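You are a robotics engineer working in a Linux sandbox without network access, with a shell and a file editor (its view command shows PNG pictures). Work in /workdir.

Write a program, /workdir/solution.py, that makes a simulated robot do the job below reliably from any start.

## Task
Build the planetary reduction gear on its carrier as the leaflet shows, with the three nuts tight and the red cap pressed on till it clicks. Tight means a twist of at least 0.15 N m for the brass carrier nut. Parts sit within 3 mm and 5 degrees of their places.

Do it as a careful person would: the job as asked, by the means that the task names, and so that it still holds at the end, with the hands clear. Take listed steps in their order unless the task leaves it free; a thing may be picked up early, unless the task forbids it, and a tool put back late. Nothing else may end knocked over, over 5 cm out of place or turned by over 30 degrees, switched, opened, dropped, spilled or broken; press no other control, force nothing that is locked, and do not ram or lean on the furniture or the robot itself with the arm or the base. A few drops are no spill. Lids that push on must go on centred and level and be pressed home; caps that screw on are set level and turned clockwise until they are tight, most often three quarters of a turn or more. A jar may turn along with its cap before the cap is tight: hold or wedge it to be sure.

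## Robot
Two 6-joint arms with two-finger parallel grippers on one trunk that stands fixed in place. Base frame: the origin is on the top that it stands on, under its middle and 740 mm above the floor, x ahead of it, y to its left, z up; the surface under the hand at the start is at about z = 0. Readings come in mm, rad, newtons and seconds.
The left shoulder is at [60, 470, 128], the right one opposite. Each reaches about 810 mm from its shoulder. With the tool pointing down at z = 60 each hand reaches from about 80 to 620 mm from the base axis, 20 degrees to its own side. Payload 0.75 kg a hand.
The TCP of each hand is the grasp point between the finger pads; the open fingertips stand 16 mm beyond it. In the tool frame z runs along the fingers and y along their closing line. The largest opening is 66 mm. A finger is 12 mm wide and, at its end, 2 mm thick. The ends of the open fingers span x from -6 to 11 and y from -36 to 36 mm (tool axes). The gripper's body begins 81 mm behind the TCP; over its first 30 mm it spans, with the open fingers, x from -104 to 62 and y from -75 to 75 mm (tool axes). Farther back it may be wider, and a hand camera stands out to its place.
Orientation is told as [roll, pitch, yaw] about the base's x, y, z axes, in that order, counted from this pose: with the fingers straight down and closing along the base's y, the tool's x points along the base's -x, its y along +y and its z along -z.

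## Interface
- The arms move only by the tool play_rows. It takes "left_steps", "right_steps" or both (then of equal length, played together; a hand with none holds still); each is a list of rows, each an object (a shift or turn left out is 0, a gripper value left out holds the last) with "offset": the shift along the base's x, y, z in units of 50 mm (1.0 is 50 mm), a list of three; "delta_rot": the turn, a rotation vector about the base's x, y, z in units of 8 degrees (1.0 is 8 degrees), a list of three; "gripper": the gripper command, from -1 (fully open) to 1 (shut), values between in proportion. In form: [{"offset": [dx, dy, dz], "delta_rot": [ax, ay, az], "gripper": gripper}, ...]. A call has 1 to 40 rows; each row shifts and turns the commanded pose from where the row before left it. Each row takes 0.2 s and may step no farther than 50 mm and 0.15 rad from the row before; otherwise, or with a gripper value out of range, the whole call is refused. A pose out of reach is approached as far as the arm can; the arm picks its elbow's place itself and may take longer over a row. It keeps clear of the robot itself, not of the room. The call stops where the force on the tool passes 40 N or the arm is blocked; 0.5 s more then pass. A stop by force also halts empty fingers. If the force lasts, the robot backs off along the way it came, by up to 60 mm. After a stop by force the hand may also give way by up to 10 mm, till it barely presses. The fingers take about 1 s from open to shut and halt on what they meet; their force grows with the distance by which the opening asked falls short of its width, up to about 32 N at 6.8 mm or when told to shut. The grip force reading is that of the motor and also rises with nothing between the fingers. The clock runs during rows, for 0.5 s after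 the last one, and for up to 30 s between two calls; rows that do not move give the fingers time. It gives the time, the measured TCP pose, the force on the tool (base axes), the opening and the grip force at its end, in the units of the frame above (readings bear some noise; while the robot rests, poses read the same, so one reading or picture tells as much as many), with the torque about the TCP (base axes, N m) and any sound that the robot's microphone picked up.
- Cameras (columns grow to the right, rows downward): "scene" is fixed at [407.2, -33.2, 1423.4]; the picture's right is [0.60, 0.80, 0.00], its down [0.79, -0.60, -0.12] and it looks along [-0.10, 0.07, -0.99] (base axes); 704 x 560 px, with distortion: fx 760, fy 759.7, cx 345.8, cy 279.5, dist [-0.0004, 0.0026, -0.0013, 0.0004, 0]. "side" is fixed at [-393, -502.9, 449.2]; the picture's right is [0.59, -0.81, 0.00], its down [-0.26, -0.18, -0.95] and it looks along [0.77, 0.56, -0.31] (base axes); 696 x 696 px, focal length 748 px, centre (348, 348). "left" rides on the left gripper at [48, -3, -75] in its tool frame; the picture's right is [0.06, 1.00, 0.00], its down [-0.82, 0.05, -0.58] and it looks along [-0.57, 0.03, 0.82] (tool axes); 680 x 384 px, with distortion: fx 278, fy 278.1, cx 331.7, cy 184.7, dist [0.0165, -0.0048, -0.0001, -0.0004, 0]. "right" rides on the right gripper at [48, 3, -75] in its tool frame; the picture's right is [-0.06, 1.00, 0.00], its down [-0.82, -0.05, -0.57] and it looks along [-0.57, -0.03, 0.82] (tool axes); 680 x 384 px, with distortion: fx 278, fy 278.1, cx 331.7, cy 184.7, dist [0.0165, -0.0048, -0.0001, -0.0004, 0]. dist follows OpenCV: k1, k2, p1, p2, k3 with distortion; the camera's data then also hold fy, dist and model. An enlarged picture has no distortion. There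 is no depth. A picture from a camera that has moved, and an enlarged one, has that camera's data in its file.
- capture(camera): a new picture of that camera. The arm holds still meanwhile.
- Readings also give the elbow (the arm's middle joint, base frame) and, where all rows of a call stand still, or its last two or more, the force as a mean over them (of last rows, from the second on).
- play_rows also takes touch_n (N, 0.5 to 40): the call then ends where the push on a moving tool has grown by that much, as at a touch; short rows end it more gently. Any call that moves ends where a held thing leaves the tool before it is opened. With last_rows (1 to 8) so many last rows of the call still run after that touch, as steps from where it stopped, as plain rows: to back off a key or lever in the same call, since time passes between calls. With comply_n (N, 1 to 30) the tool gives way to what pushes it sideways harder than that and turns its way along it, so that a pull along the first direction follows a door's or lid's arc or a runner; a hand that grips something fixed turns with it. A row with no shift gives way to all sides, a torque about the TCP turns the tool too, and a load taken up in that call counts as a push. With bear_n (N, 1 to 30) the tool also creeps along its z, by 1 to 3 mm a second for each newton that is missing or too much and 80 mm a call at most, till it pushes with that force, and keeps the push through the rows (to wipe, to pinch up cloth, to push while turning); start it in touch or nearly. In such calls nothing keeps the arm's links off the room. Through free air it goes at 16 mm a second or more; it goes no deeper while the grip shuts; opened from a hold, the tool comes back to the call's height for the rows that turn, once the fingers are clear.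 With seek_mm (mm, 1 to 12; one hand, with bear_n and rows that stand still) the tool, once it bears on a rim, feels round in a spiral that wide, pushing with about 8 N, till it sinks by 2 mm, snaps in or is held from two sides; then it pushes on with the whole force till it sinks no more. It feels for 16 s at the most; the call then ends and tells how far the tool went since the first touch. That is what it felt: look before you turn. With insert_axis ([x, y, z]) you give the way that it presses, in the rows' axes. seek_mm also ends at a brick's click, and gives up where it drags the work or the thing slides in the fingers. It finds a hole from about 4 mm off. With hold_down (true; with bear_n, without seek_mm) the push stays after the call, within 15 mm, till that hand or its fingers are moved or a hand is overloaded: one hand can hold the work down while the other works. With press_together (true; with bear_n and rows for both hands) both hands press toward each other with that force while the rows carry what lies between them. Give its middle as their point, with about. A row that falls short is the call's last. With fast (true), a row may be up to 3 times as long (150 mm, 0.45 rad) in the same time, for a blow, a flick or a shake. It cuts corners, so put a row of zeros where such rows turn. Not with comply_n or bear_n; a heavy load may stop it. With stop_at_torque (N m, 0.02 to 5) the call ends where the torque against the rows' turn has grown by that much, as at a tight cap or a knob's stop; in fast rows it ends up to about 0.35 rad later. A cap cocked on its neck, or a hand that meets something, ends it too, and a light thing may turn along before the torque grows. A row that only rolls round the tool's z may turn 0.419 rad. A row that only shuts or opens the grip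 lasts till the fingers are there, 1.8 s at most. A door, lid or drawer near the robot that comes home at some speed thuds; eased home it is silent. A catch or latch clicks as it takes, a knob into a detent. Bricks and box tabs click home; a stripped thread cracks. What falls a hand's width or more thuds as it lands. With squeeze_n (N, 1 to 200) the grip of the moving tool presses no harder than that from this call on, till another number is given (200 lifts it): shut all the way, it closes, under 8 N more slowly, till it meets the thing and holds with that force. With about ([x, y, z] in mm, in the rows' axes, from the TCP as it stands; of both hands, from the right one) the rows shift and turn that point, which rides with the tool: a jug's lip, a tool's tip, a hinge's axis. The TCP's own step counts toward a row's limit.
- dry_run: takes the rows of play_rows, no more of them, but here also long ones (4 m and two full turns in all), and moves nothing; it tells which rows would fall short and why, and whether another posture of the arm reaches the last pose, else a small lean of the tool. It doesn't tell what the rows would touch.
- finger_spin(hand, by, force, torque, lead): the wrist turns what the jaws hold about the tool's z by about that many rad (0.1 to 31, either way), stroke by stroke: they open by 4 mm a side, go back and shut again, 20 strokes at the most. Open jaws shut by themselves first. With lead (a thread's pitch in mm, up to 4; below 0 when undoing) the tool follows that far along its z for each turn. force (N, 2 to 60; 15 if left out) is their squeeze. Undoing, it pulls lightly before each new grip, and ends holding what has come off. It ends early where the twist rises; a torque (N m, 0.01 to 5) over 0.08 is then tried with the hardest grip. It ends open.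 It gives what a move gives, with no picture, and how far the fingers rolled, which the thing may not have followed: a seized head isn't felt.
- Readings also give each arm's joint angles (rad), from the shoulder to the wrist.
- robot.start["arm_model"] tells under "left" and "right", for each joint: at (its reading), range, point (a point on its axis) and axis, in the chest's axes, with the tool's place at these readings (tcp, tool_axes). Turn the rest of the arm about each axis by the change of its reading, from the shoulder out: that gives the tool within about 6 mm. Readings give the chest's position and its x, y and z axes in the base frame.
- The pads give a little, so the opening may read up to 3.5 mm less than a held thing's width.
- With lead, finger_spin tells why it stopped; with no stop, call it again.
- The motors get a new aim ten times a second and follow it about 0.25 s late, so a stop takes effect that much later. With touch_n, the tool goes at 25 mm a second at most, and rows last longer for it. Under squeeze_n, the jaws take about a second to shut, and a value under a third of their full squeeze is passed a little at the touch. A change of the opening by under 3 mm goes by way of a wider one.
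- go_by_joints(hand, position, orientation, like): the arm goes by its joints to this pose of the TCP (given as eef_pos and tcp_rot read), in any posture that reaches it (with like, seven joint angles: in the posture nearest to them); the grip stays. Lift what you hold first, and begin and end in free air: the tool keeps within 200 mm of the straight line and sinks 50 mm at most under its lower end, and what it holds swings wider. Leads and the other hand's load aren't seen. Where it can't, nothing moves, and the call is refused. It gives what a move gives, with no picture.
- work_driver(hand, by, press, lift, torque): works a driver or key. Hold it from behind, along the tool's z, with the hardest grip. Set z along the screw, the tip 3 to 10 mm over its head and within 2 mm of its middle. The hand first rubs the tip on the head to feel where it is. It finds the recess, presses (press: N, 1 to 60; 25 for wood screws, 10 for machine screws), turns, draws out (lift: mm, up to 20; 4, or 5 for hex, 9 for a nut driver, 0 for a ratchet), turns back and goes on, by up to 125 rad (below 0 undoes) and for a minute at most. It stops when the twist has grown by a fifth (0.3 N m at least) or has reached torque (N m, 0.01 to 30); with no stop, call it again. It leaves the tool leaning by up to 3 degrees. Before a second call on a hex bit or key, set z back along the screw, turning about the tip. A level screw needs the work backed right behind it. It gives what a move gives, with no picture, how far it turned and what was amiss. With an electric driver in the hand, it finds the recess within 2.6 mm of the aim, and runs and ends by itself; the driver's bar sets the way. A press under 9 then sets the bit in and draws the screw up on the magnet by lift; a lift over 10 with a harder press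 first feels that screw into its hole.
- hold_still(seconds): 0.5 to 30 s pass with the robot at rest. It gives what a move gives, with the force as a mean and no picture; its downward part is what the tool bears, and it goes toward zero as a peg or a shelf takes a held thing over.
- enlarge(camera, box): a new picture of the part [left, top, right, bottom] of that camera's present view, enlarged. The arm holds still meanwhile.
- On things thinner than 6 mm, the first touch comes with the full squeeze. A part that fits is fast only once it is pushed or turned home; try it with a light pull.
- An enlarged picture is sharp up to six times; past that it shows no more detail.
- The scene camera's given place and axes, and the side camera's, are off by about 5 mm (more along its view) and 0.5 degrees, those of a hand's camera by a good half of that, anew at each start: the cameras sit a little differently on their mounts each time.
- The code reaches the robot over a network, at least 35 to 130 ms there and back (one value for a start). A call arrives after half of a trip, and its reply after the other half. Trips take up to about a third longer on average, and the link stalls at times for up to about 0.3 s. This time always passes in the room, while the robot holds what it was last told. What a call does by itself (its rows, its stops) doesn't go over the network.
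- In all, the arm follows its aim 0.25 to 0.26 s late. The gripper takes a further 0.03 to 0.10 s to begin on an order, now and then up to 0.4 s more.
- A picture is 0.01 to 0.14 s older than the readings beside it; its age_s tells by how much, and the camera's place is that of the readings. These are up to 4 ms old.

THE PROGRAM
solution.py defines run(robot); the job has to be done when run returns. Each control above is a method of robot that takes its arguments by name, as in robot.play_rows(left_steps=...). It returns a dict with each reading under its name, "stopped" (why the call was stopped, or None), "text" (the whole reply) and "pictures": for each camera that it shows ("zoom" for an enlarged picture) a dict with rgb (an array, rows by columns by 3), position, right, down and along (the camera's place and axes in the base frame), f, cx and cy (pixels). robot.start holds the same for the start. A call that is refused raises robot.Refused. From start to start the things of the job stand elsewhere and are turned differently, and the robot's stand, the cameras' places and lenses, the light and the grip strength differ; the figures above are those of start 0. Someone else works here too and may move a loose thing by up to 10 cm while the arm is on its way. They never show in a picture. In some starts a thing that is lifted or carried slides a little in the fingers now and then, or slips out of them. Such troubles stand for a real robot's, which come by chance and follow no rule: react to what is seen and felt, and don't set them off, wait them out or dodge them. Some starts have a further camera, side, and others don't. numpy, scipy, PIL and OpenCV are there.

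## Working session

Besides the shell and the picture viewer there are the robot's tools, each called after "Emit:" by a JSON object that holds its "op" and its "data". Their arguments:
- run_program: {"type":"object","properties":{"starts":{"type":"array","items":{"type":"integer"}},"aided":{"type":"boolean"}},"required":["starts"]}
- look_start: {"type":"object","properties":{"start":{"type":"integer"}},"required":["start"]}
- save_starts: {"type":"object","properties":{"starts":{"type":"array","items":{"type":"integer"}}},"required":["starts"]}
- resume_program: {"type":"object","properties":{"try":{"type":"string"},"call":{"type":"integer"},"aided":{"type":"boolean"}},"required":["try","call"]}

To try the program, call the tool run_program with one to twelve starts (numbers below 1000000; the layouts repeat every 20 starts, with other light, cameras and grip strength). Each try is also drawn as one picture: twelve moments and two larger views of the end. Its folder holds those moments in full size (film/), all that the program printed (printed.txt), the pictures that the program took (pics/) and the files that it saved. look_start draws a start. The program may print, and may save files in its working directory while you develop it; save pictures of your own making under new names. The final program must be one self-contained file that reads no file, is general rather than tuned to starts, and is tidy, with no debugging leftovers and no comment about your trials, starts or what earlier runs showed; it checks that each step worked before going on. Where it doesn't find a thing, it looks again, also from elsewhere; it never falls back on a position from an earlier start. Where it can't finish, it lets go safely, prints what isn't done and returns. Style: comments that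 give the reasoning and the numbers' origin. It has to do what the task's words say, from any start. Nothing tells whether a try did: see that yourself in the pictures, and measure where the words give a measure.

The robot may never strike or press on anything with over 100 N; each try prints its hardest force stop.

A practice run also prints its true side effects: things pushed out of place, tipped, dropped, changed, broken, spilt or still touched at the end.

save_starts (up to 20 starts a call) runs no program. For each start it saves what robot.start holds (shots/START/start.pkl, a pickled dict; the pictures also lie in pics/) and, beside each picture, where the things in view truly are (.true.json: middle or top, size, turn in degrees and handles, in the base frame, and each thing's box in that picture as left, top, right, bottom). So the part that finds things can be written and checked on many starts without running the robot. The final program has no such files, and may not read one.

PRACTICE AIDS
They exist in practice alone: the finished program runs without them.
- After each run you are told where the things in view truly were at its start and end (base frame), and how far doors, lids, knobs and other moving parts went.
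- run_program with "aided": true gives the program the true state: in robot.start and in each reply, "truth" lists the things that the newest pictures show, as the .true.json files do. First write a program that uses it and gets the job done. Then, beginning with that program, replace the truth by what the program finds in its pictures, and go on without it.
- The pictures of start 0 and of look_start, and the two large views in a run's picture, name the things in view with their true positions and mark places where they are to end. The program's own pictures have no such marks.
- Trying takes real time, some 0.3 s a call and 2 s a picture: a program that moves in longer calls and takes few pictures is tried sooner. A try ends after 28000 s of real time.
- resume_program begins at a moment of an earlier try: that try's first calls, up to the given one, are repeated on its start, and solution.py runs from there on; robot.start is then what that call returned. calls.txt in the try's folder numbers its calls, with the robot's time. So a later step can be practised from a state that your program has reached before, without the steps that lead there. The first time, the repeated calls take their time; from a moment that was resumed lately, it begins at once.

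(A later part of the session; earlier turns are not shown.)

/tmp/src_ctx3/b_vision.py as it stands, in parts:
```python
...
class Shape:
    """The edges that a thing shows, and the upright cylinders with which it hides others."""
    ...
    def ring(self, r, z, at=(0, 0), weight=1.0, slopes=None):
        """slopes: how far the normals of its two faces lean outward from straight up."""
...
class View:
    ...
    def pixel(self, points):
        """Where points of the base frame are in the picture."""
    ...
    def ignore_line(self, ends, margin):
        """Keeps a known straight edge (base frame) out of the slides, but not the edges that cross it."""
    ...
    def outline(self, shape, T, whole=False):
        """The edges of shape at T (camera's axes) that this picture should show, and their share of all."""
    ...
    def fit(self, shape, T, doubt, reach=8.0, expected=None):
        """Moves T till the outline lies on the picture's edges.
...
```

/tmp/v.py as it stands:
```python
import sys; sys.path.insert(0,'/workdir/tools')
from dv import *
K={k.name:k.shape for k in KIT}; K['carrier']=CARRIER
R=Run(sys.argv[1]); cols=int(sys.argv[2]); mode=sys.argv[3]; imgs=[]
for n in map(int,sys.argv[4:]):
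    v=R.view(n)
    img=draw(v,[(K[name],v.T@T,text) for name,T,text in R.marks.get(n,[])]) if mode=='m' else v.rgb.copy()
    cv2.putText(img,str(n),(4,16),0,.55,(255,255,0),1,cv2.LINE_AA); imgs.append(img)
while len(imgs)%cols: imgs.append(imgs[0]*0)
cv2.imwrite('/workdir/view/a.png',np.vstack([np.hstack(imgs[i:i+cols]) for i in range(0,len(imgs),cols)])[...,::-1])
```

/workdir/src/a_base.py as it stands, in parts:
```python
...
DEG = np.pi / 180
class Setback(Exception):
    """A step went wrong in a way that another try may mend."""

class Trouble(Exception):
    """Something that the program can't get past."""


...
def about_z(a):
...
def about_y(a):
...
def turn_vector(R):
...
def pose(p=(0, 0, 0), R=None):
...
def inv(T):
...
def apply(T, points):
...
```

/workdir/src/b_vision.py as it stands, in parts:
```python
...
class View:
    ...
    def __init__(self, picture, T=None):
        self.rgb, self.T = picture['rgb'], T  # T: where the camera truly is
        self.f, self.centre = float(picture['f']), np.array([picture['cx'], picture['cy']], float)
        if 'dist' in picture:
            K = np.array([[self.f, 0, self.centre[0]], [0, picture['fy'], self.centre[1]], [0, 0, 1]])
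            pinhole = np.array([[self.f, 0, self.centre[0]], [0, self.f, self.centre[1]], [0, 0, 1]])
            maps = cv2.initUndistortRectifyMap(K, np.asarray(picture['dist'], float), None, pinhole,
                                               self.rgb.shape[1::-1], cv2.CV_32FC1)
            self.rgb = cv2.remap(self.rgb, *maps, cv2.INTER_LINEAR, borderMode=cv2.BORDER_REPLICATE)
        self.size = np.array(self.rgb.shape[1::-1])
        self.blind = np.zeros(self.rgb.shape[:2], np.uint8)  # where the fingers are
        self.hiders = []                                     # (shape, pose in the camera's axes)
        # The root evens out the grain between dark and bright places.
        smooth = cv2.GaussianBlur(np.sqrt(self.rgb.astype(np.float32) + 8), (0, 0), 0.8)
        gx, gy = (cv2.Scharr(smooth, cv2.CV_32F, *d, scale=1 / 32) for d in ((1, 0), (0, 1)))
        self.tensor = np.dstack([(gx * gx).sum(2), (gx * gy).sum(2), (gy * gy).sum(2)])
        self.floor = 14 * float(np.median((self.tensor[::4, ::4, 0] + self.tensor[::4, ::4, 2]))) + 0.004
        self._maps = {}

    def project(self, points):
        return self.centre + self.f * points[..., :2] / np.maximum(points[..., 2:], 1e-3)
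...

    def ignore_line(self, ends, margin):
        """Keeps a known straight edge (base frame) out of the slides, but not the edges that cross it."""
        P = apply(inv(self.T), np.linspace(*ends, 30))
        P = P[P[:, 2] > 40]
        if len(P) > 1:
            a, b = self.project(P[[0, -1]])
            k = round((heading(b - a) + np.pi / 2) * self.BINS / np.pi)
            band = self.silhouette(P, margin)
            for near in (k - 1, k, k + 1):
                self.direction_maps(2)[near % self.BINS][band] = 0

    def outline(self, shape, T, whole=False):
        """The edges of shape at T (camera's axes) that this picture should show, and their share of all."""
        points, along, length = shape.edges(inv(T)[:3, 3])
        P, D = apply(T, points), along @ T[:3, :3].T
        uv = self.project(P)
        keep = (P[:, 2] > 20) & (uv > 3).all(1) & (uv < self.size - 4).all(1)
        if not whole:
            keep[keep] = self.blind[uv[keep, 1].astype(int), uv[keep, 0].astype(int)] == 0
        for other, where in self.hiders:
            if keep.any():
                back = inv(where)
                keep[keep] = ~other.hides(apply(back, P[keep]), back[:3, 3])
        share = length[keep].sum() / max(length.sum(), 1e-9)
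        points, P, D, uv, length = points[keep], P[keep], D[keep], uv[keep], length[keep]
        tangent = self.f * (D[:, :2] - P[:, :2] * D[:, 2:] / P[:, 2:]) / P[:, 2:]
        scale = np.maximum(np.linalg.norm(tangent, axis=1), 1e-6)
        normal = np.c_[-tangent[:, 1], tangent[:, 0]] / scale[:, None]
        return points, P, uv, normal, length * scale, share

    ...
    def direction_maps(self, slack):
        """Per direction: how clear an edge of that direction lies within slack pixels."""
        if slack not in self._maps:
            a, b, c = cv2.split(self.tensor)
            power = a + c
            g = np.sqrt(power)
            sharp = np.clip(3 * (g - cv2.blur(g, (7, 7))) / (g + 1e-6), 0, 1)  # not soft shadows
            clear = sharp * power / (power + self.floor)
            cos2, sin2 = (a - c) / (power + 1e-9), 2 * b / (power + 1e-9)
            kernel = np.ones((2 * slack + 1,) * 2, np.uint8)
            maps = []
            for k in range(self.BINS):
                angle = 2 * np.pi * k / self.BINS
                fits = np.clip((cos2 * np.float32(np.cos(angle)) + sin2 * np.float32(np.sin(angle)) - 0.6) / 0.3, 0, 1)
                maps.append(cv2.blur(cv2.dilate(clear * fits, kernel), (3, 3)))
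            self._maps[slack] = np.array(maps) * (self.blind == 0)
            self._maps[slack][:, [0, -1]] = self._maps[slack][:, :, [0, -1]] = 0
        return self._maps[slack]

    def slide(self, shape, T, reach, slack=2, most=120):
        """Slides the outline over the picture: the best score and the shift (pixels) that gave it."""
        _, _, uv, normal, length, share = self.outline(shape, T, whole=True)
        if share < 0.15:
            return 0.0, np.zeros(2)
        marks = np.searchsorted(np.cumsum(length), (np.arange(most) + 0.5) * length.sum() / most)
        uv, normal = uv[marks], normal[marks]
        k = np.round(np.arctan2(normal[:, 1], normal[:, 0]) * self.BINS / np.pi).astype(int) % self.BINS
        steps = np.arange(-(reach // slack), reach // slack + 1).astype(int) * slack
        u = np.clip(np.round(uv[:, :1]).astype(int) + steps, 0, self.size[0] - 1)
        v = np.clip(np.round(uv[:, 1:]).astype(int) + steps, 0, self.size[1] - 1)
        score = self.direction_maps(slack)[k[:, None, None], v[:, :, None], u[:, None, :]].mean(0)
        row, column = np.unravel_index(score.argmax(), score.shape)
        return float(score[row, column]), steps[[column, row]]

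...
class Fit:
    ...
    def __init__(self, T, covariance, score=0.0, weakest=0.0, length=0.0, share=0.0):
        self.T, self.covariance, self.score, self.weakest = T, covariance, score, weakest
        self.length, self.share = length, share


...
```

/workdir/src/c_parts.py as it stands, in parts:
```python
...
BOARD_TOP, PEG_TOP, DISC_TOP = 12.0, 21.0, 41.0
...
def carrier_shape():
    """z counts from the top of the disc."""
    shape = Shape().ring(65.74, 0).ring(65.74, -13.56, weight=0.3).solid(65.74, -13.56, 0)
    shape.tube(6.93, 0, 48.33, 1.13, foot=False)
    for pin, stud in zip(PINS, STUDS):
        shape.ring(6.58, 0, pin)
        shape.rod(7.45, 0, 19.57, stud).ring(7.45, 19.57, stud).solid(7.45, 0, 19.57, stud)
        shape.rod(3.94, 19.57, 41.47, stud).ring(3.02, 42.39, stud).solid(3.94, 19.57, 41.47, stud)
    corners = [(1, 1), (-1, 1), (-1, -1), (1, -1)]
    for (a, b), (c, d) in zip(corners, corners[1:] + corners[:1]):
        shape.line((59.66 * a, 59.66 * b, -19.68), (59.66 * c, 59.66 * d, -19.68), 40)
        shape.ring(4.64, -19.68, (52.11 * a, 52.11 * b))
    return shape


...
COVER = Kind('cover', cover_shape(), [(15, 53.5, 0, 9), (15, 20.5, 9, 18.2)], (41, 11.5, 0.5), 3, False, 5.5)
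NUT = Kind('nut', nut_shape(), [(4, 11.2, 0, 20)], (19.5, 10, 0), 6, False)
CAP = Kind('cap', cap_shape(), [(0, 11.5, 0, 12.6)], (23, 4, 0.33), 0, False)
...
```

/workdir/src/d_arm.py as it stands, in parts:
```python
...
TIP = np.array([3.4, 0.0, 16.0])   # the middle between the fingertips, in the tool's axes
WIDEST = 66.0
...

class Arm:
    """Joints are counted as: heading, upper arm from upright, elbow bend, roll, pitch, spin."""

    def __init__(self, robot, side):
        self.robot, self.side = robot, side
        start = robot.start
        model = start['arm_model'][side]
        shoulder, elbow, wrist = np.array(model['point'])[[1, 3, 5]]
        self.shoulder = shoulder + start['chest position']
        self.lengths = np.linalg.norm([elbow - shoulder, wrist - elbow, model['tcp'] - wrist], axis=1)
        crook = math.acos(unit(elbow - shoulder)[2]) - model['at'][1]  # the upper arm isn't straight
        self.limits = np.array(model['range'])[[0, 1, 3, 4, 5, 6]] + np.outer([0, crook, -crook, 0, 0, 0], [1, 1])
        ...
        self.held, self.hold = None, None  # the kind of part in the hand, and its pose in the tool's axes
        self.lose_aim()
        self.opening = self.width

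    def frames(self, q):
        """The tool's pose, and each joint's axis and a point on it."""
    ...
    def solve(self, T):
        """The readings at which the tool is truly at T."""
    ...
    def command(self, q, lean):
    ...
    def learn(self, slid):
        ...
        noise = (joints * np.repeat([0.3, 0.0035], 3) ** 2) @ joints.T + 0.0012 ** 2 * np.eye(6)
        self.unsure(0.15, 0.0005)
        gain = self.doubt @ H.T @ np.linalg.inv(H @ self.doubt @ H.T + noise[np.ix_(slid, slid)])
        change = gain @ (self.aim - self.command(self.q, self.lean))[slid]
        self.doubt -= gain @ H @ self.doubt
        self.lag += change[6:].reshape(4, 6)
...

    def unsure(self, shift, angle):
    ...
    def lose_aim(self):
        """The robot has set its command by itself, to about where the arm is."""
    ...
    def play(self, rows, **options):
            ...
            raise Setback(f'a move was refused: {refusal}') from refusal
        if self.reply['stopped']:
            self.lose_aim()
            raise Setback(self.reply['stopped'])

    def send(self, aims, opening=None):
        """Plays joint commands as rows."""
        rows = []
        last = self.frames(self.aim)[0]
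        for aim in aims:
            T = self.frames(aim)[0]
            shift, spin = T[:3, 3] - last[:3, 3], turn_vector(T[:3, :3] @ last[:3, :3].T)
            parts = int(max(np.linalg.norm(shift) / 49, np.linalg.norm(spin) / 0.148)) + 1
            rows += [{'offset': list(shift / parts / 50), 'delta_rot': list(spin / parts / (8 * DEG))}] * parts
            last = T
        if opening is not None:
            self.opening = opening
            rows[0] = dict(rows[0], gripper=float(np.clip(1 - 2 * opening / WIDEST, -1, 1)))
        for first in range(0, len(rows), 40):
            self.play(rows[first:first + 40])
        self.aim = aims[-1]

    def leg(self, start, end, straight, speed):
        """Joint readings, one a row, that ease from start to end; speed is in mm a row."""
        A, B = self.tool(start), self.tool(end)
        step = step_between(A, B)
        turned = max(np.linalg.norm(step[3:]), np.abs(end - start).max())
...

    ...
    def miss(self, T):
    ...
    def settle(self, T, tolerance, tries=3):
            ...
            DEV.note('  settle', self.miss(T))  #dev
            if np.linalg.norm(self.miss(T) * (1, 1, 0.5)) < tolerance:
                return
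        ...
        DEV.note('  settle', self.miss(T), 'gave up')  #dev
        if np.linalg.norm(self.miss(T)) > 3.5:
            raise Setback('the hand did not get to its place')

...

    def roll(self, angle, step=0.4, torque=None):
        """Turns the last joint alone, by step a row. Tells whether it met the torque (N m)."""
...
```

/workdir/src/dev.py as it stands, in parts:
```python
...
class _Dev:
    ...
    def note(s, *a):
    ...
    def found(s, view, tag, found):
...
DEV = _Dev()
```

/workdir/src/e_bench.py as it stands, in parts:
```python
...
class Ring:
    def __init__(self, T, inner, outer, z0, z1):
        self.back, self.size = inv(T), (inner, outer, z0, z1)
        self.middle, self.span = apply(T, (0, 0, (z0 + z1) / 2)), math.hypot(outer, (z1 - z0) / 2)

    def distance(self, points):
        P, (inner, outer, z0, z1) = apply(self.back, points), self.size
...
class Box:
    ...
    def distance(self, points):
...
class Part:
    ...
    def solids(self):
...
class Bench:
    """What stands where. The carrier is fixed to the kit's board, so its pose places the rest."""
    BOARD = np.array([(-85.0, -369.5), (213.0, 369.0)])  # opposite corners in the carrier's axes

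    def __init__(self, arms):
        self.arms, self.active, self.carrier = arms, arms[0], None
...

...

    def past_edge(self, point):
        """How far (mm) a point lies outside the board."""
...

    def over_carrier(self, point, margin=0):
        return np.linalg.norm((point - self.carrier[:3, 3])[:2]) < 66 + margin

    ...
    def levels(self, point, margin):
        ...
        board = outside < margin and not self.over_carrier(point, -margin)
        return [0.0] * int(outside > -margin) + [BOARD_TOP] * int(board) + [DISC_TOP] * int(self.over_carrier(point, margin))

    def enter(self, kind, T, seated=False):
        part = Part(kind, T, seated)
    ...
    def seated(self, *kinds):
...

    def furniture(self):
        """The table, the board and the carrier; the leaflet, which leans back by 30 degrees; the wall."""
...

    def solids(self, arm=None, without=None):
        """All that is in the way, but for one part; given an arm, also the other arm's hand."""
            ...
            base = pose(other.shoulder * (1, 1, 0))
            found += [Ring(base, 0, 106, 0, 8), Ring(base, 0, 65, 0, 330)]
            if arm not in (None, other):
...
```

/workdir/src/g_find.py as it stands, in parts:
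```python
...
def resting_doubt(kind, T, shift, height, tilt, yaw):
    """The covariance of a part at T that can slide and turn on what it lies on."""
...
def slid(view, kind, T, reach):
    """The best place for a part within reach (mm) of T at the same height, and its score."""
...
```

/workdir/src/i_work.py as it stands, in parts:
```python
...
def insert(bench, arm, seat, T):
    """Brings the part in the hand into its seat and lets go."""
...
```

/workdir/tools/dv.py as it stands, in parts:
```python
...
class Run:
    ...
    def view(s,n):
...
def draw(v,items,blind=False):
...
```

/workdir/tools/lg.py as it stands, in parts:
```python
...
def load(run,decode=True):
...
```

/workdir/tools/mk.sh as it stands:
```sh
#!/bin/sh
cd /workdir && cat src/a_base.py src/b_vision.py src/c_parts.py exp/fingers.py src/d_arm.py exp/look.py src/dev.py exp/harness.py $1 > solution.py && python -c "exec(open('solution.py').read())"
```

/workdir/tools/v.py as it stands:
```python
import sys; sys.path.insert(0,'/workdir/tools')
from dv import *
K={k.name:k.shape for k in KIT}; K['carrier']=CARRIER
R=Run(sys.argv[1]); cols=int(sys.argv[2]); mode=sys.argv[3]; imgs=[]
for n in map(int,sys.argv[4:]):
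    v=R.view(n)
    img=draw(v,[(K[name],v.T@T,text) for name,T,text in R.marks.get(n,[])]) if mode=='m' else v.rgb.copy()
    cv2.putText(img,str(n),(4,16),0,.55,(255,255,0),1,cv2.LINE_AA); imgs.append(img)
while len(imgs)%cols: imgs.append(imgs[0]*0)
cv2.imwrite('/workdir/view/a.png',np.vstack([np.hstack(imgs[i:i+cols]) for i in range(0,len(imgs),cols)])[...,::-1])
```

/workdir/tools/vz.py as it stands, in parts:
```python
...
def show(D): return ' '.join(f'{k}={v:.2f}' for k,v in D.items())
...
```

```bash
cd /workdir; sed -n '/==== step 15/,/==== step 16/p' runs/013_start13/out.txt | cut -c1-150; sed -n '/==== step 15/,/==== step 16/p' runs/013_start0/out.txt | cut -c1-150;  sed -n '/==== step 15/,/==== step 16/p' runs/013_start4/out.txt | cut -c1-150 | tail -14; python tools/v.py 013_start13 2 m 799 806 819 116; cp view/a.png view/b.png; python tools/v.py 013_start4 2 m 562 593 82 80
```

```text
409 ==== step 15 cover clock 681.4 wall 1534 cpu 102
409 plan cover 3.98 [407.52 -90.41  28.41] right
412 identify v412 cover [406.6 -90.4  28.7] t0 q0.57 s0.62 w10.0
412 grasp right cover 0.09 55 tilt 9.25 slant 9.0 [0.82 0.75 1.19 0.05 1.08 2.32]
415   settle [0.11 0.77 0.21]
416   shut 41.8 [-0.01  0.36 -0.71]
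418 insert right cover tilt 8.96 [ 1.23  0.96  0.54 -0.02  1.47  2.79] [-1.61  2.1   7.03]
419   hold v419 cover 0.61 0.45 3 [-0.24  0.04 -0.08 -0.13  0.4  -0.03]
420   carrier v420 0.73 0.14 [ 0.57  0.39  0.59  0.01  0.01 -0.03]
421   settle [ 1.18 -1.13 -1.06]
422   settle [ 0.41 -0.5   0.28]
423   stage 18.9 0 [ 0.35 -0.65 -1.63]
424   stage 14.2 0 [0.22 1.04 5.02]
426   stage 14.2 2 [-0.36  0.96  7.24]
428   stage 14.2 3 [1.64 2.52 9.41]
430   stage 14.2 4 [-0.64 -0.85  2.66]
432   hold v432 cover 0.59 0.44 3 [-0.02  0.29 -0.15  0.66 -0.06 -0.35]
433   carrier v433 0.71 0.12 [0.05 0.2  0.51 0.   0.05 0.03]
434   settle [ 1.17 -0.23  5.18]
435   settle [ 0.18 -0.12  2.7 ]
436   settle [-0.34 -0.61  1.03]
437   settle [-0.02  0.2   5.53] gave up
437 SETBACK the hand did not get to its place
438 insert right cover tilt 8.44 [ 1.23  0.97  0.53 -0.03  1.48  2.78] [-0.16  0.04  3.28]
439   hold v439 cover 0.61 0.46 3 [ 0.01 -0.02 -0.01 -0.05  0.09  0.04]
440   carrier v440 0.67 0.13 [0.18 0.16 0.6  0.01 0.09 0.05]
441   settle [ 0.55 -0.39  1.09]
442   settle [-0.55 -0.07  2.5 ]
443   settle [-0.64  0.25  5.  ]
444   settle [-1.35 -0.15  2.6 ] gave up
445   stage 18.9 0 [-0.43 -0.72 -0.88]
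446   stage 14.2 0 [0.37 1.05 3.47]
448   stage 14.2 2 [-0.15 -1.23  3.2 ]
450   stage 14.2 3 [-0.12 -0.63  2.32]
452   stage 14.2 4 [ 0.03 -0.15 -0.19]
453   stage 2.5 0 [ 0.02 -0.22  1.01]
454   stage -1.2 0 [ 0.02 -0.21  4.53]
456   stage -1.2 2 [0.33 0.06 3.48]
458   stage -1.2 3 [-0.36 -0.5   3.66]
460   stage -1.2 4 [-0.35  0.26  4.06]
462   hold v462 cover 0.61 0.4 3 [-0.29  0.73 -2.92 -0.25  1.05  0.5 ]
463   carrier v463 0.56 0.16 [0.17 0.27 0.63 0.01 0.1  0.04]
464   settle [-0.46 -0.73 -2.33]
465   settle [-1.23 -0.12 -1.42]
466   settle [-1.21  0.81  5.15]
467   settle [-0.91  0.51  3.58] gave up
467 SETBACK the hand did not get to its place
468 insert right cover tilt 8.85 [ 1.24  0.95  0.57 -0.05  1.45  2.79] [-0.83 -0.62 -2.16]
469   hold v469 cover 0.6 0.43 3 [ 0.02 -0.    0.06  0.08 -0.11 -0.01]
470   carrier v470 0.56 0.15 [0.15 0.25 0.53 0.01 0.09 0.04]
471   settle [-0.54 -0.12  2.68]
472   settle [-1.15 -0.11  1.49]
473   settle [-0.71  0.8   5.57]
474   settle [-1.4   1.    3.77] gave up
474 SETBACK the hand did not get to its place
475 insert right cover tilt 8.75 [ 1.24  0.96  0.56 -0.04  1.46  2.79] [-0.74 -0.04  0.22]
476   hold v476 cover 0.61 0.42 3 [ 0.    0.02 -0.   -0.    0.08  0.  ]
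477   carrier v477 0.63 0.15 [0.12 0.19 0.74 0.01 0.1  0.05]
478   settle [-0.66  0.27  0.28]
479   settle [ 0.   -0.24  2.04]
480   settle [-1.38  0.28  2.55]
481   settle [-0.98  0.27  2.81] gave up
482   stage 18.9 0 [-1.23  0.01 -1.65]
483   stage 14.2 0 [0.24 1.19 3.27]
485   stage 14.2 2 [-0.63  0.09  1.34]
486   stage 2.5 0 [-0.32  0.41  1.85]
487   stage -1.2 0 [-0.06  0.48  1.56]
488   hold v488 cover 0.53 0.35 15 [-0.05 -0.06  0.17 -0.02 -0.31  0.25]
488   home True [ 0.    0.59  0.57  0.33 -0.52  0.12]
492   carrier v492 0.42 0.42 [ 0.42  0.35  0.77 -0.01  0.01  0.02]
492 confirm v492 cover 0.57 0.8 1 [-0.08  0.84  0.11  0.35  0.72  0.34]
492 ==== step 16 nut clock 823.1 wall 2018 cpu 107
494 ==== step 15 cover clock 899.7 wall 1824 cpu 108
494 plan cover 2.5 [404.16 -34.32  29.59] left
496 identify v496 cover [404.5 -34.6  28.9] t0 q0.84 s0.87 w18.1
496 grasp left cover 0.33 55 tilt 17.87 slant 18.0 [-1.04  0.99  0.79  0.19  1.1   2.61]
499   settle [-0.61 -0.24  0.35]
500   shut 40.0 [ 0.09 -0.13  0.24]
503 insert left cover tilt 17.91 [-0.87  0.39  1.52 -0.31  1.29 -1.27] [-1.  -0.5  1.4]
504   hold v504 cover 0.75 0.7 3 [ 0.97 -0.57 -0.04 -0.46 -0.37 -6.41]
505   carrier v505 0.8 0.12 [ 0.1   0.18  0.53  0.   -0.   -0.  ]
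506   settle [ 0.32 -0.51 -0.61]
507   stage 18.9 0 [ 0.06 -1.21  2.49]
509   stage 18.9 2 [-0.83 -0.83  0.5 ]
510   stage 14.2 0 [-0.62 -0.73  3.19]
512   stage 14.2 2 [-0.61 -0.34 -0.22]
513   stage 2.5 0 [-0.04 -0.55  1.46]
514   stage -1.2 0 [-0.41 -0.35  1.56]
515   hold v515 cover 0.59 0.5 3 [ 0.01  0.09  0.19 -0.23  0.05 -0.21]
515   home True [ 0.72  0.19  0.58  0.24 -0.34  0.15]
519   carrier v519 0.47 0.41 [-0.    0.12  0.38 -0.01  0.01  0.02]
519 confirm v519 cover 0.63 0.74 1 [ 0.61  0.03 -0.07 -0.39 -0.4   0.14]
519 ==== step 16 nut clock 945.4 wall 1983 cpu 111
690 insert right cover tilt 8.7 [1.21 0.94 0.58 0.06 1.42 2.74] [ 0.2  -0.75  3.77]
691   hold v691 cover 0.61 0.47 3 [ 0.01  0.05 -0.06 -0.09  0.15 -0.03]
692   carrier v692 0.73 0.12 [-0.12 -0.23  0.44  0.   -0.01 -0.  ]
693   settle [-0.57  0.16 -1.22]
694   settle [ 0.11 -0.14  0.09]
695   stage 18.9 0 [-0.28  0.35 -0.12]
696   stage 14.2 0 [-0.28  0.35 -0.02]
697   stage 2.5 0 [-0.08  0.94  1.56]
698   stage -1.2 0 [0.02 0.83 1.24]
699   hold v699 cover 0.54 0.36 15 [-0.05 -0.15  0.14 -0.11  0.    0.14]
699   home True [-0.03  0.88  0.22  0.31  0.    0.09]
703   carrier v703 0.43 0.38 [-0.29  0.16  0.54 -0.   -0.01 -0.01]
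703 confirm v703 cover 0.57 0.79 1 [ 0.33  0.83 -0.03  0.41  0.25  0.14]
703 ==== step 16 nut clock 1223.2 wall 2490 cpu 215
```

View /workdir/view/b.png

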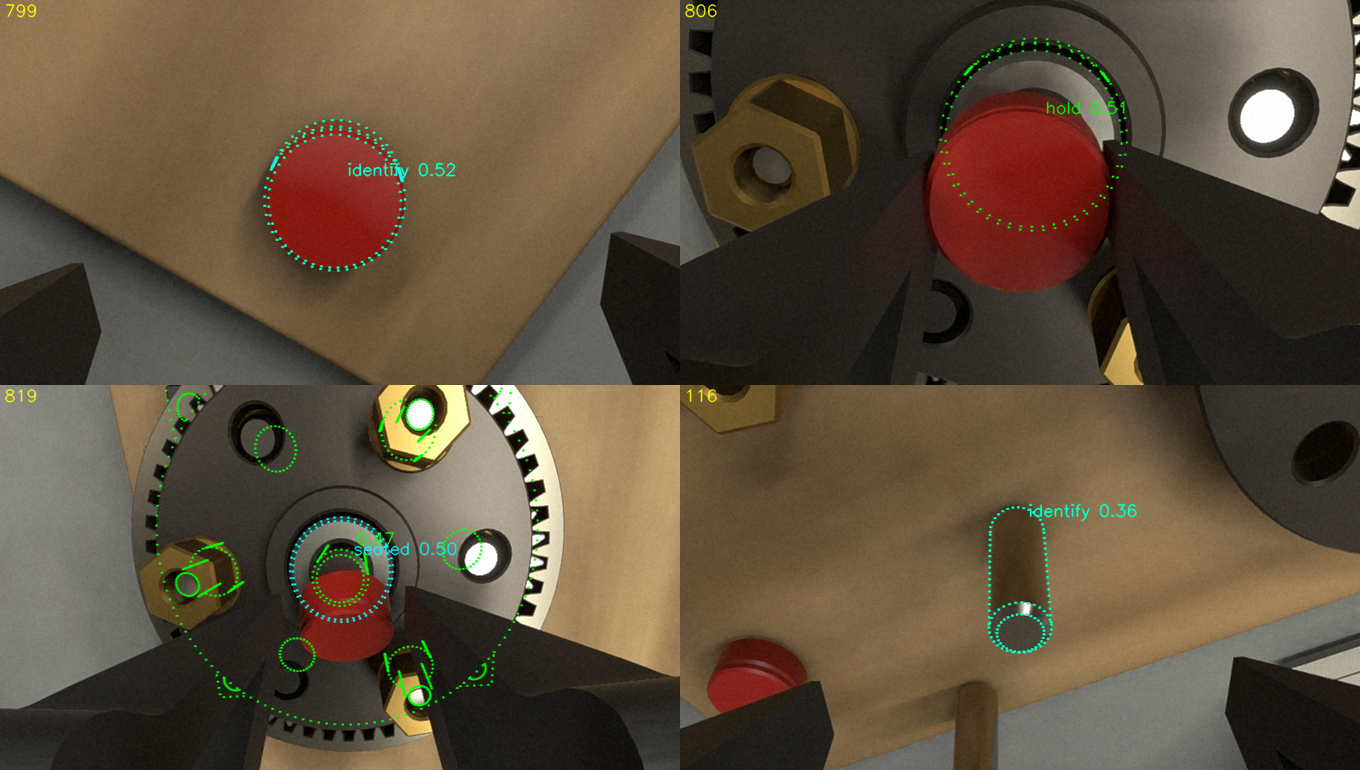

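View /workdir/view/a.png

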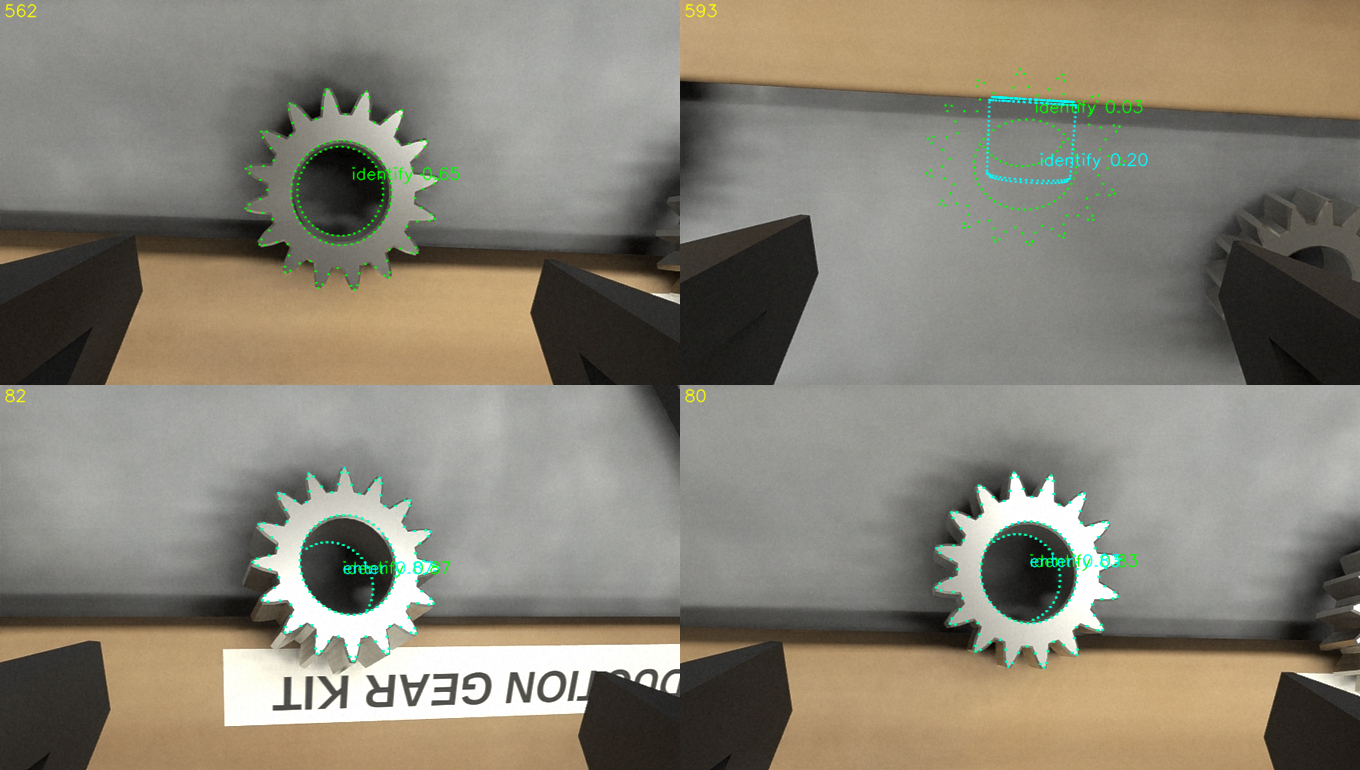

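```bash
cd /workdir
cat > /tmp/g.py <<'E'
import sys; sys.path.insert(0,'/workdir/tools')
from dv import *
R=Run('013_start4'); imgs=[]
for n in (107,265):
    v=R.view(n); best=[]
    for b in np.arange(24)*15*DEG:
        Rr=about_z(b)@about_y(np.pi/2); T=pose(np.array([163.4,-316.4,10])-Rr@NUT.middle,Rr)
        sc,T=slid(v,NUT,T,8)
        if sc>0.3:
            f=v.fit(NUT.shape,inv(v.T)@T,resting_doubt(NUT,T,3,1.0,0.1,0.2),6); f=v.fit(NUT.shape,f.T,resting_doubt(NUT,T,3,1.0,0.1,0.2),3); best.append((f.score,f.weakest,v.T@f.T))
    best.sort(key=lambda t:-t[0]); s,w,T=best[0]; print(s,w,apply(T,NUT.middle),'axis',T[:3,2],'x',T[:3,0],math.asin(T[2,2]))
    img=draw(v,[(NUT.shape,T,'')]); imgs.append(cv2.resize(img[90:290,220:460],None,fx=2.8,fy=2.8,interpolation=cv2.INTER_CUBIC))
cv2.imwrite('view/a.png',np.hstack(imgs)[...,::-1])
E
python /tmp/g.py
```

```text
0.5197695955287884 0.42944794446906187 [ 163.5  -316.59    9.33] axis [-0.02 -0.99 -0.14] x [ 0.02  0.14 -0.99] -0.141489648732629
0.5003879738145534 0.35032613791599904 [ 164.06 -316.35    9.53] axis [-0.02 -0.99 -0.1 ] x [-0.03  0.11 -0.99] -0.10501972180224499
```

View /workdir/view/a.png

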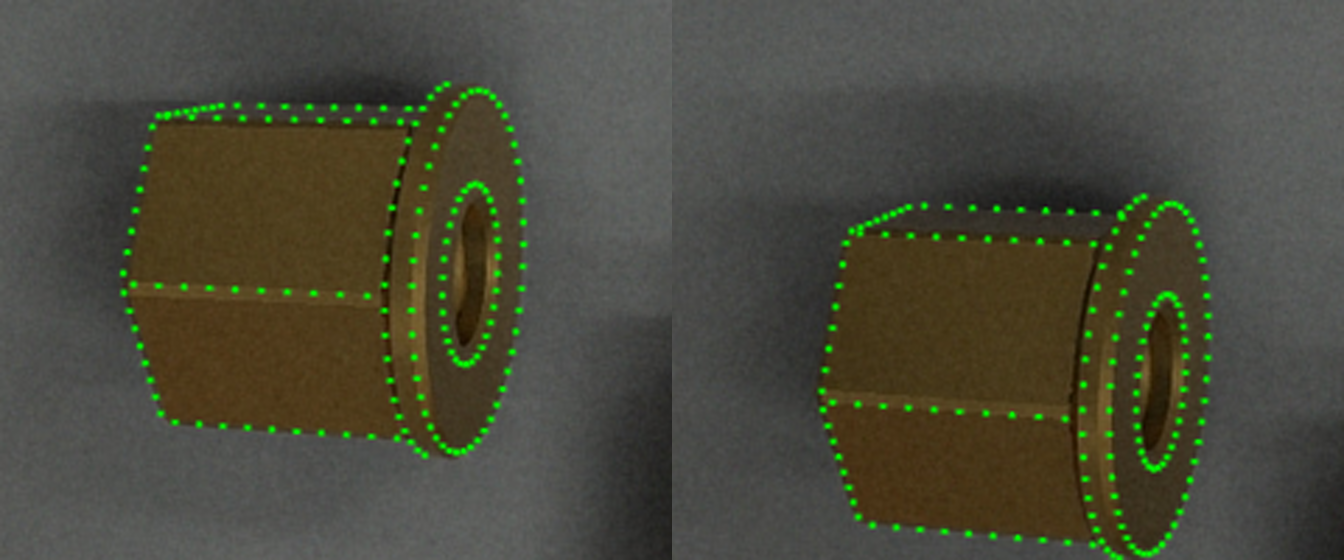

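```bash
cd /workdir; cat > /tmp/h.py <<'E'
import sys; sys.path.insert(0,'/workdir/tools')
from lg import *
for s in (0,4,13,17):
    L=load('013_start%d'%s)
    g=[d['r']['left_grip_force'] for d in L[1:] if d['call']=='play_rows' and 'nut' in d['tag'] and d['r']['left_grip_width']<22 and d['r']['left_grip_width']>17]
    print(s,np.percentile(g,[10,50,90]))
L=load('013_start4')
for d in L[798:826]:
    r=d['r']
    if d['call']=='play_rows': print(d['n'],len(d['kw']['left_steps']),r['clock'],r['left_eef_pos'],r['left_joint angles'][6],r['left_contact_force'],r['left_wrist_torque'],r['left_grip_width'],r['left_grip_force'],(r['stopped'] or '')[:30])
E
python /tmp/h.py; sed -n 795,815p runs/013_start4/calls.txt | cut -c1-200
```

```text
0 [31.7  32.1  32.41]
4 [22.7 23.  23.3]
13 [30.63 31.   31.37]
17 [32.6  33.   33.36]
799 4 1394.3 [279.8, 118.3, 96.4] 2.485 [4.0, -6.2, -0.6] [0.05, 0.03, -0.1] 31.2 0.1 
800 1 1395.2 [280.5, 118.5, 96.7] 2.489 [4.0, -6.0, 0.3] [0.07, 0.06, -0.08] 20.9 23.5 
801 2 1396.2 [280.5, 118.5, 96.7] 2.492 [2.4, -4.3, -0.6] [-0.03, -0.01, -0.1] 20.9 23.1 
802 40 1404.0 [278.3, 123.9, 96.5] -0.182 [-0.8, 2.2, 0.9] [-0.09, -0.07, -0.18] 18.2 22.8 stopped in row 29 (left hand):
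803 2 1405.0 [278.2, 123.9, 96.6] -0.173 [-1.6, 1.7, 0.4] [-0.09, 0.03, -0.13] 18.2 22.9 
804 1 1406.0 [278.0, 122.8, 96.7] -0.173 [-1.2, 1.0, -1.6] [-0.02, 0.06, -0.05] 31.2 0.0 
805 7 1407.9 [273.9, 118.2, 99.3] 1.92 [-2.6, -0.8, -2.1] [-0.12, 0.06, -0.08] 31.9 1.5 
807 25 1413.7 [279.9, 119.4, 93.8] 2.787 [-1.8, 1.6, 0.6] [0.09, -0.01, -0.09] 31.2 0.1 
808 4 1415.0 [279.8, 118.4, 95.0] 2.786 [2.0, -3.9, 0.1] [0.07, 0.06, 0.04] 31.2 0.0 
809 7 1417.0 [280.8, 116.8, 97.2] 2.789 [0.2, -0.3, 1.6] [0.07, 0.07, -0.08] 31.2 0.0 
810 6 1418.8 [279.9, 117.4, 97.6] 2.779 [1.2, 0.1, 2.1] [0.1, 0.01, -0.08] 31.2 0.1 
811 1 1419.7 [281.0, 117.6, 97.2] 2.78 [2.2, -0.9, 5.3] [0.05, 0.11, -0.09] 20.9 23.4 
812 2 1420.7 [281.0, 117.7, 97.2] 2.78 [2.7, -2.2, 8.5] [0.13, 0.02, -0.06] 20.9 22.9 
813 40 1424.8 [275.6, 114.3, 96.3] 1.775 [-1.7, -0.1, -1.6] [0.04, 0.07, -0.17] 16.7 22.8 stopped in row 12 (left hand):
814 2 1425.8 [275.5, 114.2, 96.3] 1.784 [0.6, -2.2, -2.7] [0.01, 0.1, -0.17] 16.7 22.7 
815 1 1426.8 [275.9, 114.3, 96.3] 1.785 [1.5, 0.1, 0.0] [0.02, 0.08, -0.07] 30.8 0.1 
816 4 1428.1 [276.8, 114.9, 97.2] 2.831 [-1.0, 1.9, -1.0] [-0.02, -0.04, -0.05] 30.8 0.2 
818 6 1430.0 [283.2, 120.0, 97.9] 2.766 [2.1, -3.5, -1.4] [-0.09, 0.05, 0.07] 30.8 0.0 
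819 4 1431.4 [281.5, 119.4, 95.5] 2.744 [-2.0, 0.8, 0.9] [-0.06, -0.06, 0.05] 30.8 0.0 
820 6 1433.2 [284.8, 120.6, 98.3] 2.744 [-0.1, -1.1, 2.2] [0.07, 0.03, 0.0] 30.8 0.1 
821 6 1435.0 [280.4, 118.2, 97.1] 2.742 [1.4, -0.8, 2.3] [0.0, 0.05, -0.05] 30.8 0.0 
822 1 1436.1 [280.6, 118.3, 96.9] 2.742 [0.3, 1.1, 3.5] [-0.1, -0.17, -0.03] 20.9 23.1 
823 2 1437.1 [280.6, 118.3, 96.9] 2.742 [-0.5, 2.0, 5.5] [-0.12, -0.03, -0.03] 20.9 23.2 
824 40 1441.3 [275.9, 115.6, 96.2] 1.702 [-0.3, -0.8, -1.9] [0.1, 0.01, -0.19] 18.2 23.0 stopped in row 13 (left hand):
825 2 1442.3 [275.8, 115.5, 96.2] 1.705 [0.2, -1.7, -1.4] [0.01, 0.08, -0.17] 18.2 23.2 
795 1388.2 s play_rows
796 1389.2 s play_rows
797 1392.8 s play_rows
798 1392.8 s enlarge
799 1394.3 s play_rows
800 1395.2 s play_rows
801 1396.2 s play_rows
802 1404.0 s play_rows
803 1405.0 s play_rows
804 1406.0 s play_rows
805 1407.9 s play_rows
806 1408.0 s enlarge
807 1413.7 s play_rows
808 1415.0 s play_rows
809 1417.0 s play_rows
810 1418.8 s play_rows
811 1419.7 s play_rows
812 1420.7 s play_rows
813 1424.8 s play_rows
814 1425.8 s play_rows
815 1426.8 s play_rows
```

```bash
cd /workdir; cp -r src /tmp/src_ctx4; cat > /tmp/ed.py <<'E'
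import sys
def sub(f,a,b):
    p='/workdir/src/'+f; s=open(p).read()
    assert s.count(a)==1,(f,s.count(a),a[:60]); open(p,'w').write(s.replace(a,b))
def between(f,a,b,new):
    """replace from the start of a up to (not including) b"""
    p='/workdir/src/'+f; s=open(p).read(); assert s.count(a)==1,(f,s.count(a),a[:60]); i=s.index(a); j=s.index(b,i) if b else len(s)
    open(p,'w').write(s[:i]+new+s[j:])
E
cp /tmp/ed.py tools/ed.py; cat > /tmp/p1.py <<'E'
import sys; sys.path.insert(0,'/workdir/tools')
from ed import *
sub('a_base.py','''class Trouble(Exception):''','''class Shortfall(Setback):
    """The robot cut a move short to keep clear of itself."""


class Trouble(Exception):''')
# ---- vision
sub('b_vision.py','''        self._maps = {}

''','''        self.muted = np.zeros((self.BINS, *self.blind.shape), np.uint8)  # known edges, by direction
        self._maps = {}

''')
between('b_vision.py','    def ignore_line(','    def outline(','''    def mute(self, shape, T, margin):
        """Keeps the edges of a known thing (base frame) out of the slides, but not those that cross them."""
        _, _, uv, normal, length, _ = self.outline(shape, inv(self.T) @ T, whole=True)
        half = np.maximum(length, 8)[:, None] / 2 * normal[:, ::-1] * (1, -1)
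        strokes, bins = np.stack([uv - half, uv + half], 1).round().astype(np.int32), self.bins(normal)
        for k, layer in enumerate(self.muted):
            cv2.polylines(layer, list(strokes[(bins - k + 1) % self.BINS < 3]), False, 1, 2 * margin + 1)
        for maps in self._maps.values():
            maps[self.muted > 0] = 0

    def bins(self, normal):
        return np.round(np.arctan2(normal[:, 1], normal[:, 0]) * self.BINS / np.pi).astype(int) % self.BINS

    def redness(self):
        """How far red outweighs green: about 0.3 for wood and brass, over 1 for the cap."""
        return np.log((self.rgb[..., 0] + 3.0) / (self.rgb[..., 1] + 3.0))

    def keep_red(self):
        """Drops the edges that are not of something red."""
        red = cv2.blur(self.redness(), (3, 3)) > 0.7
        self.tensor[cv2.dilate(np.uint8(red), np.ones((9, 9), np.uint8)) == 0] = 0
        self._maps = {}

''')
sub('b_vision.py','np.array(maps) * (self.blind == 0)','np.array(maps) * ((self.blind | self.muted) == 0)')
sub('b_vision.py','''        uv, normal = uv[marks], normal[marks]
        k = np.round(np.arctan2(normal[:, 1], normal[:, 0]) * self.BINS / np.pi).astype(int) % self.BINS
''','''        uv, k = uv[marks], self.bins(normal[marks])
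''')
sub('b_vision.py','''        self.length, self.share = length, share
''','''        self.length, self.share, self.quality = length, share, (score + weakest) / 2
''')
# ---- parts
sub('c_parts.py','''    shape = Shape()
    for k in range(6):
        a, b = k * 60 * DEG, (k + 1) * 60 * DEG
''','''    """Fingers bear fully on it along its y, which runs through two of the corners that show."""
    shape = Shape()
    for k in range(6):
        a, b = (30 + k * 60) * DEG, (90 + k * 60) * DEG
''')
sub('c_parts.py','(19.5, 10, 0), 6, False)','(20, 10, 0), 6, False)')
# ---- arm
sub('d_arm.py','''        self.unsure(0.15, 0.0005)
        gain = self.doubt @ H.T @ np.linalg.inv(H @ self.doubt @ H.T + noise[np.ix_(slid, slid)])
        change = gain @ (self.aim - self.command(self.q, self.lean))[slid]
''','''        noise, surprise = noise[np.ix_(slid, slid)], (self.aim - self.command(self.q, self.lean))[slid]
        self.unsure(0.15, 0.0005)
        excess = surprise @ np.linalg.solve(H @ self.doubt @ H.T + noise, surprise) / 40
        if excess > 1:  # something was touched, or the command has jumped: that isn't friction
            self.unsure(3 * math.sqrt(excess), 0.01 * math.sqrt(excess))
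            DEV.note('  surprise', excess, surprise * 1000)  #dev
        gain = self.doubt @ H.T @ np.linalg.inv(H @ self.doubt @ H.T + noise)
        change = gain @ surprise
''')
between('d_arm.py','''        if self.reply['stopped']:''','    def leg(','''        if self.reply['stopped']:
            self.lose_aim()
            raise Setback(self.reply['stopped'])
        if 'out of reach' in self.reply['text']:
            self.lose_aim()
            self.unsure(15, 0.05)
            raise Shortfall(f'the {self.side} arm fell short')

    def send(self, aims, opening=None, **options):
        """Plays joint commands as rows."""
        rows = []
        last = self.frames(self.aim)[0]
        for aim in aims:
            T = self.frames(aim)[0]
            shift, spin = T[:3, 3] - last[:3, 3], turn_vector(T[:3, :3] @ last[:3, :3].T)
            parts = int(max(np.linalg.norm(shift) / 49, np.linalg.norm(spin) / 0.148)) + 1
            rows += [{'offset': list(shift / parts / 50), 'delta_rot': list(spin / parts / (8 * DEG))}] * parts
            last = T
        if opening is not None:
            rows[0] = dict(rows[0], **grip_row(opening))
        for first in range(0, len(rows), 40):
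            self.play(rows[first:first + 40], **options)
        self.aim = aims[-1]

''')
sub('d_arm.py','''        self.lose_aim()
        self.opening = self.width
''','''        self.lose_aim()
''')
sub('d_arm.py','''class Arm:''','''def grip_row(opening):
    return {'gripper': float(np.clip(1 - 2 * opening / WIDEST, -1, 1))}


class Arm:''')
sub('d_arm.py','''            if np.linalg.norm(self.miss(T) * (1, 1, 0.5)) < tolerance:''','''            if np.linalg.norm(self.miss(T) * (1, 1, 0.4)) < tolerance:''')
sub('d_arm.py','''        if np.linalg.norm(self.miss(T)) > 3.5:''','''        if np.linalg.norm(self.miss(T) * (1, 1, 0.5)) > 3.5:''')
between('d_arm.py','    def roll(',None,'''    def roll(self, angle, opening, **options):
        """Sets the fingers, then turns the last joint alone, as fast as it may go."""
        count = int(abs(angle) / 0.41) + 1
        row = {'delta_rot': list(self.frames(self.aim)[0][:3, 2] * angle / count / (8 * DEG))}
        self.play([grip_row(opening)] + [row] * count, **options)
        self.aim = self.aim + (0, 0, 0, 0, 0, angle)
        self.lean[5] = np.sign(angle)

    def twist(self, angle, **options):
        """Turns the tool slowly about the middle of its pads, where they bear evenly."""
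        T = self.frames(self.aim)[0] @ pose(TIP)
        angles = np.linspace(0, angle, int(angle / 0.1) + 2)
        self.send([self.angles(T @ pose(R=about_z(a)) @ pose(-TIP)) for a in (*angles[1:], angle, angle)], **options)
''')
# ---- bench
sub('e_bench.py','''    BOARD = np.array([(-85.0, -369.5), (213.0, 369.0)])  # opposite corners in the carrier's axes
''','''    BOARD = np.array([(-85.0, -369.5), (213.0, 369.0)])  # opposite corners in the carrier's axes
    LABEL = np.array([(-80.0, 205.0), (-52.0, 360.0)])   # the same for the label that is stuck on it
''')
between('e_bench.py','    def past_edge(','    def over_carrier(','''    def past_edge(self, point, corners=BOARD):
        """How far (mm) a point lies outside the board."""
        p = apply(inv(self.ground), point)[:2]
        return np.r_[corners[0] - p, p - corners[1]].max()

''')
between('e_bench.py','''        return [0.0] * int(outside''','    def enter(','''        found = [0.0] * int(outside > -margin) + [BOARD_TOP] * int(board)
        if self.over_carrier(point, margin):
            rings = self.posts() + [ring for part in self.seated() for ring in part.solids()]
            tops = [ring.top for ring in rings if ring.distance(np.r_[point[:2], ring.top]) < margin]
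            for top in sorted(tops + [DISC_TOP]):
                found += [top] * int(not found or top > found[-1] + 3)
        return found

''')
sub('e_bench.py','''math.hypot(outer, (z1 - z0) / 2)
''','''math.hypot(outer, (z1 - z0) / 2)
        self.top = T[2, 3] + z1
''')
between('e_bench.py','    def furniture(','    def solids(self, arm','''    def posts(self):
        """The carrier's shaft, and its three posts with their studs."""
        return [Ring(self.carrier, 0, 7, 0, 48.4)] + [Ring(self.carrier @ pose(stud), 0, radius, 0, top)
                                                     for stud in STUDS for radius, top in ((7.5, 19.6), (4, 42.4))]

    def furniture(self):
        """The table, the board and the carrier; the leaflet, which leans back by 30 degrees; the wall."""
        ground = self.ground
        return [Box(np.eye(4), (-500, -1500, -50), (1500, 1500, 0)),
                Box(ground, (*self.BOARD[0], 0), (*self.BOARD[1], BOARD_TOP)),
                Box(ground, (-60, -60, 0), (60, 60, 21.5)), Box(ground, (-69, -42, 0), (69, 42, 19)),
                Box(ground, (-42, -69, 0), (42, 69, 19)), Ring(self.carrier, 0, 65.8, -20, 0), *self.posts(),
                Box(ground @ pose(247 * X, about_y(30 * DEG)), (0, -225, 0), (100, 225, 305)),
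                Box(ground, (420, -1500, 0), (1000, 1500, 1000))]

''')
sub('e_bench.py','''            found += [Ring(base, 0, 106, 0, 8), Ring(base, 0, 65, 0, 330)]''','''            found += [Ring(base, 0, 106, 0, 8), Ring(base, 0, 70, 0, 150), Ring(base, 0, 95, 150, 430)]''')
E
python /tmp/p1.py; cat > /tmp/lab.py <<'E'
import sys; sys.path.insert(0,'/workdir/tools')
from dv import *
rows=[]
for s in (0,4,13,17):
    R=Run('013_start%d'%s); st=pickle.load(open(f'runs/013_start{s}/state00.pkl','rb')); G=st['carrier']@pose(-DISC_TOP*Z)
    c=apply(G,(-66,280,12)); ns=[n for n in R.meta if 42<n<80]
    n=min(ns,key=lambda n:np.linalg.norm(R.view(n).pixel(c)-(340,170))+(1e4 if R.meta[n][1]!='left' else 0)); v=R.view(n)
    xs,ys=np.meshgrid(np.arange(380,180,-1/3.),np.arange(-40,-95,-1/3.)); P=apply(G,np.stack([ys,xs,np.full_like(xs,12)],-1)); uv=v.pixel(P).astype(np.float32)
    img=cv2.remap(v.rgb,uv[...,0],uv[...,1],cv2.INTER_LINEAR); L=Bench.LABEL
    cv2.rectangle(img,(int((380-L[1,1])*3),int((-40-L[1,0])*3)),(int((380-L[0,1])*3),int((-40-L[0,0])*3)),(0,255,0),1); rows.append(img)
cv2.imwrite('view/a.png',np.vstack([np.hstack(rows[:2]),np.hstack(rows[2:])])[...,::-1])
E
python /tmp/lab.py
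```

```text
(no output)
```

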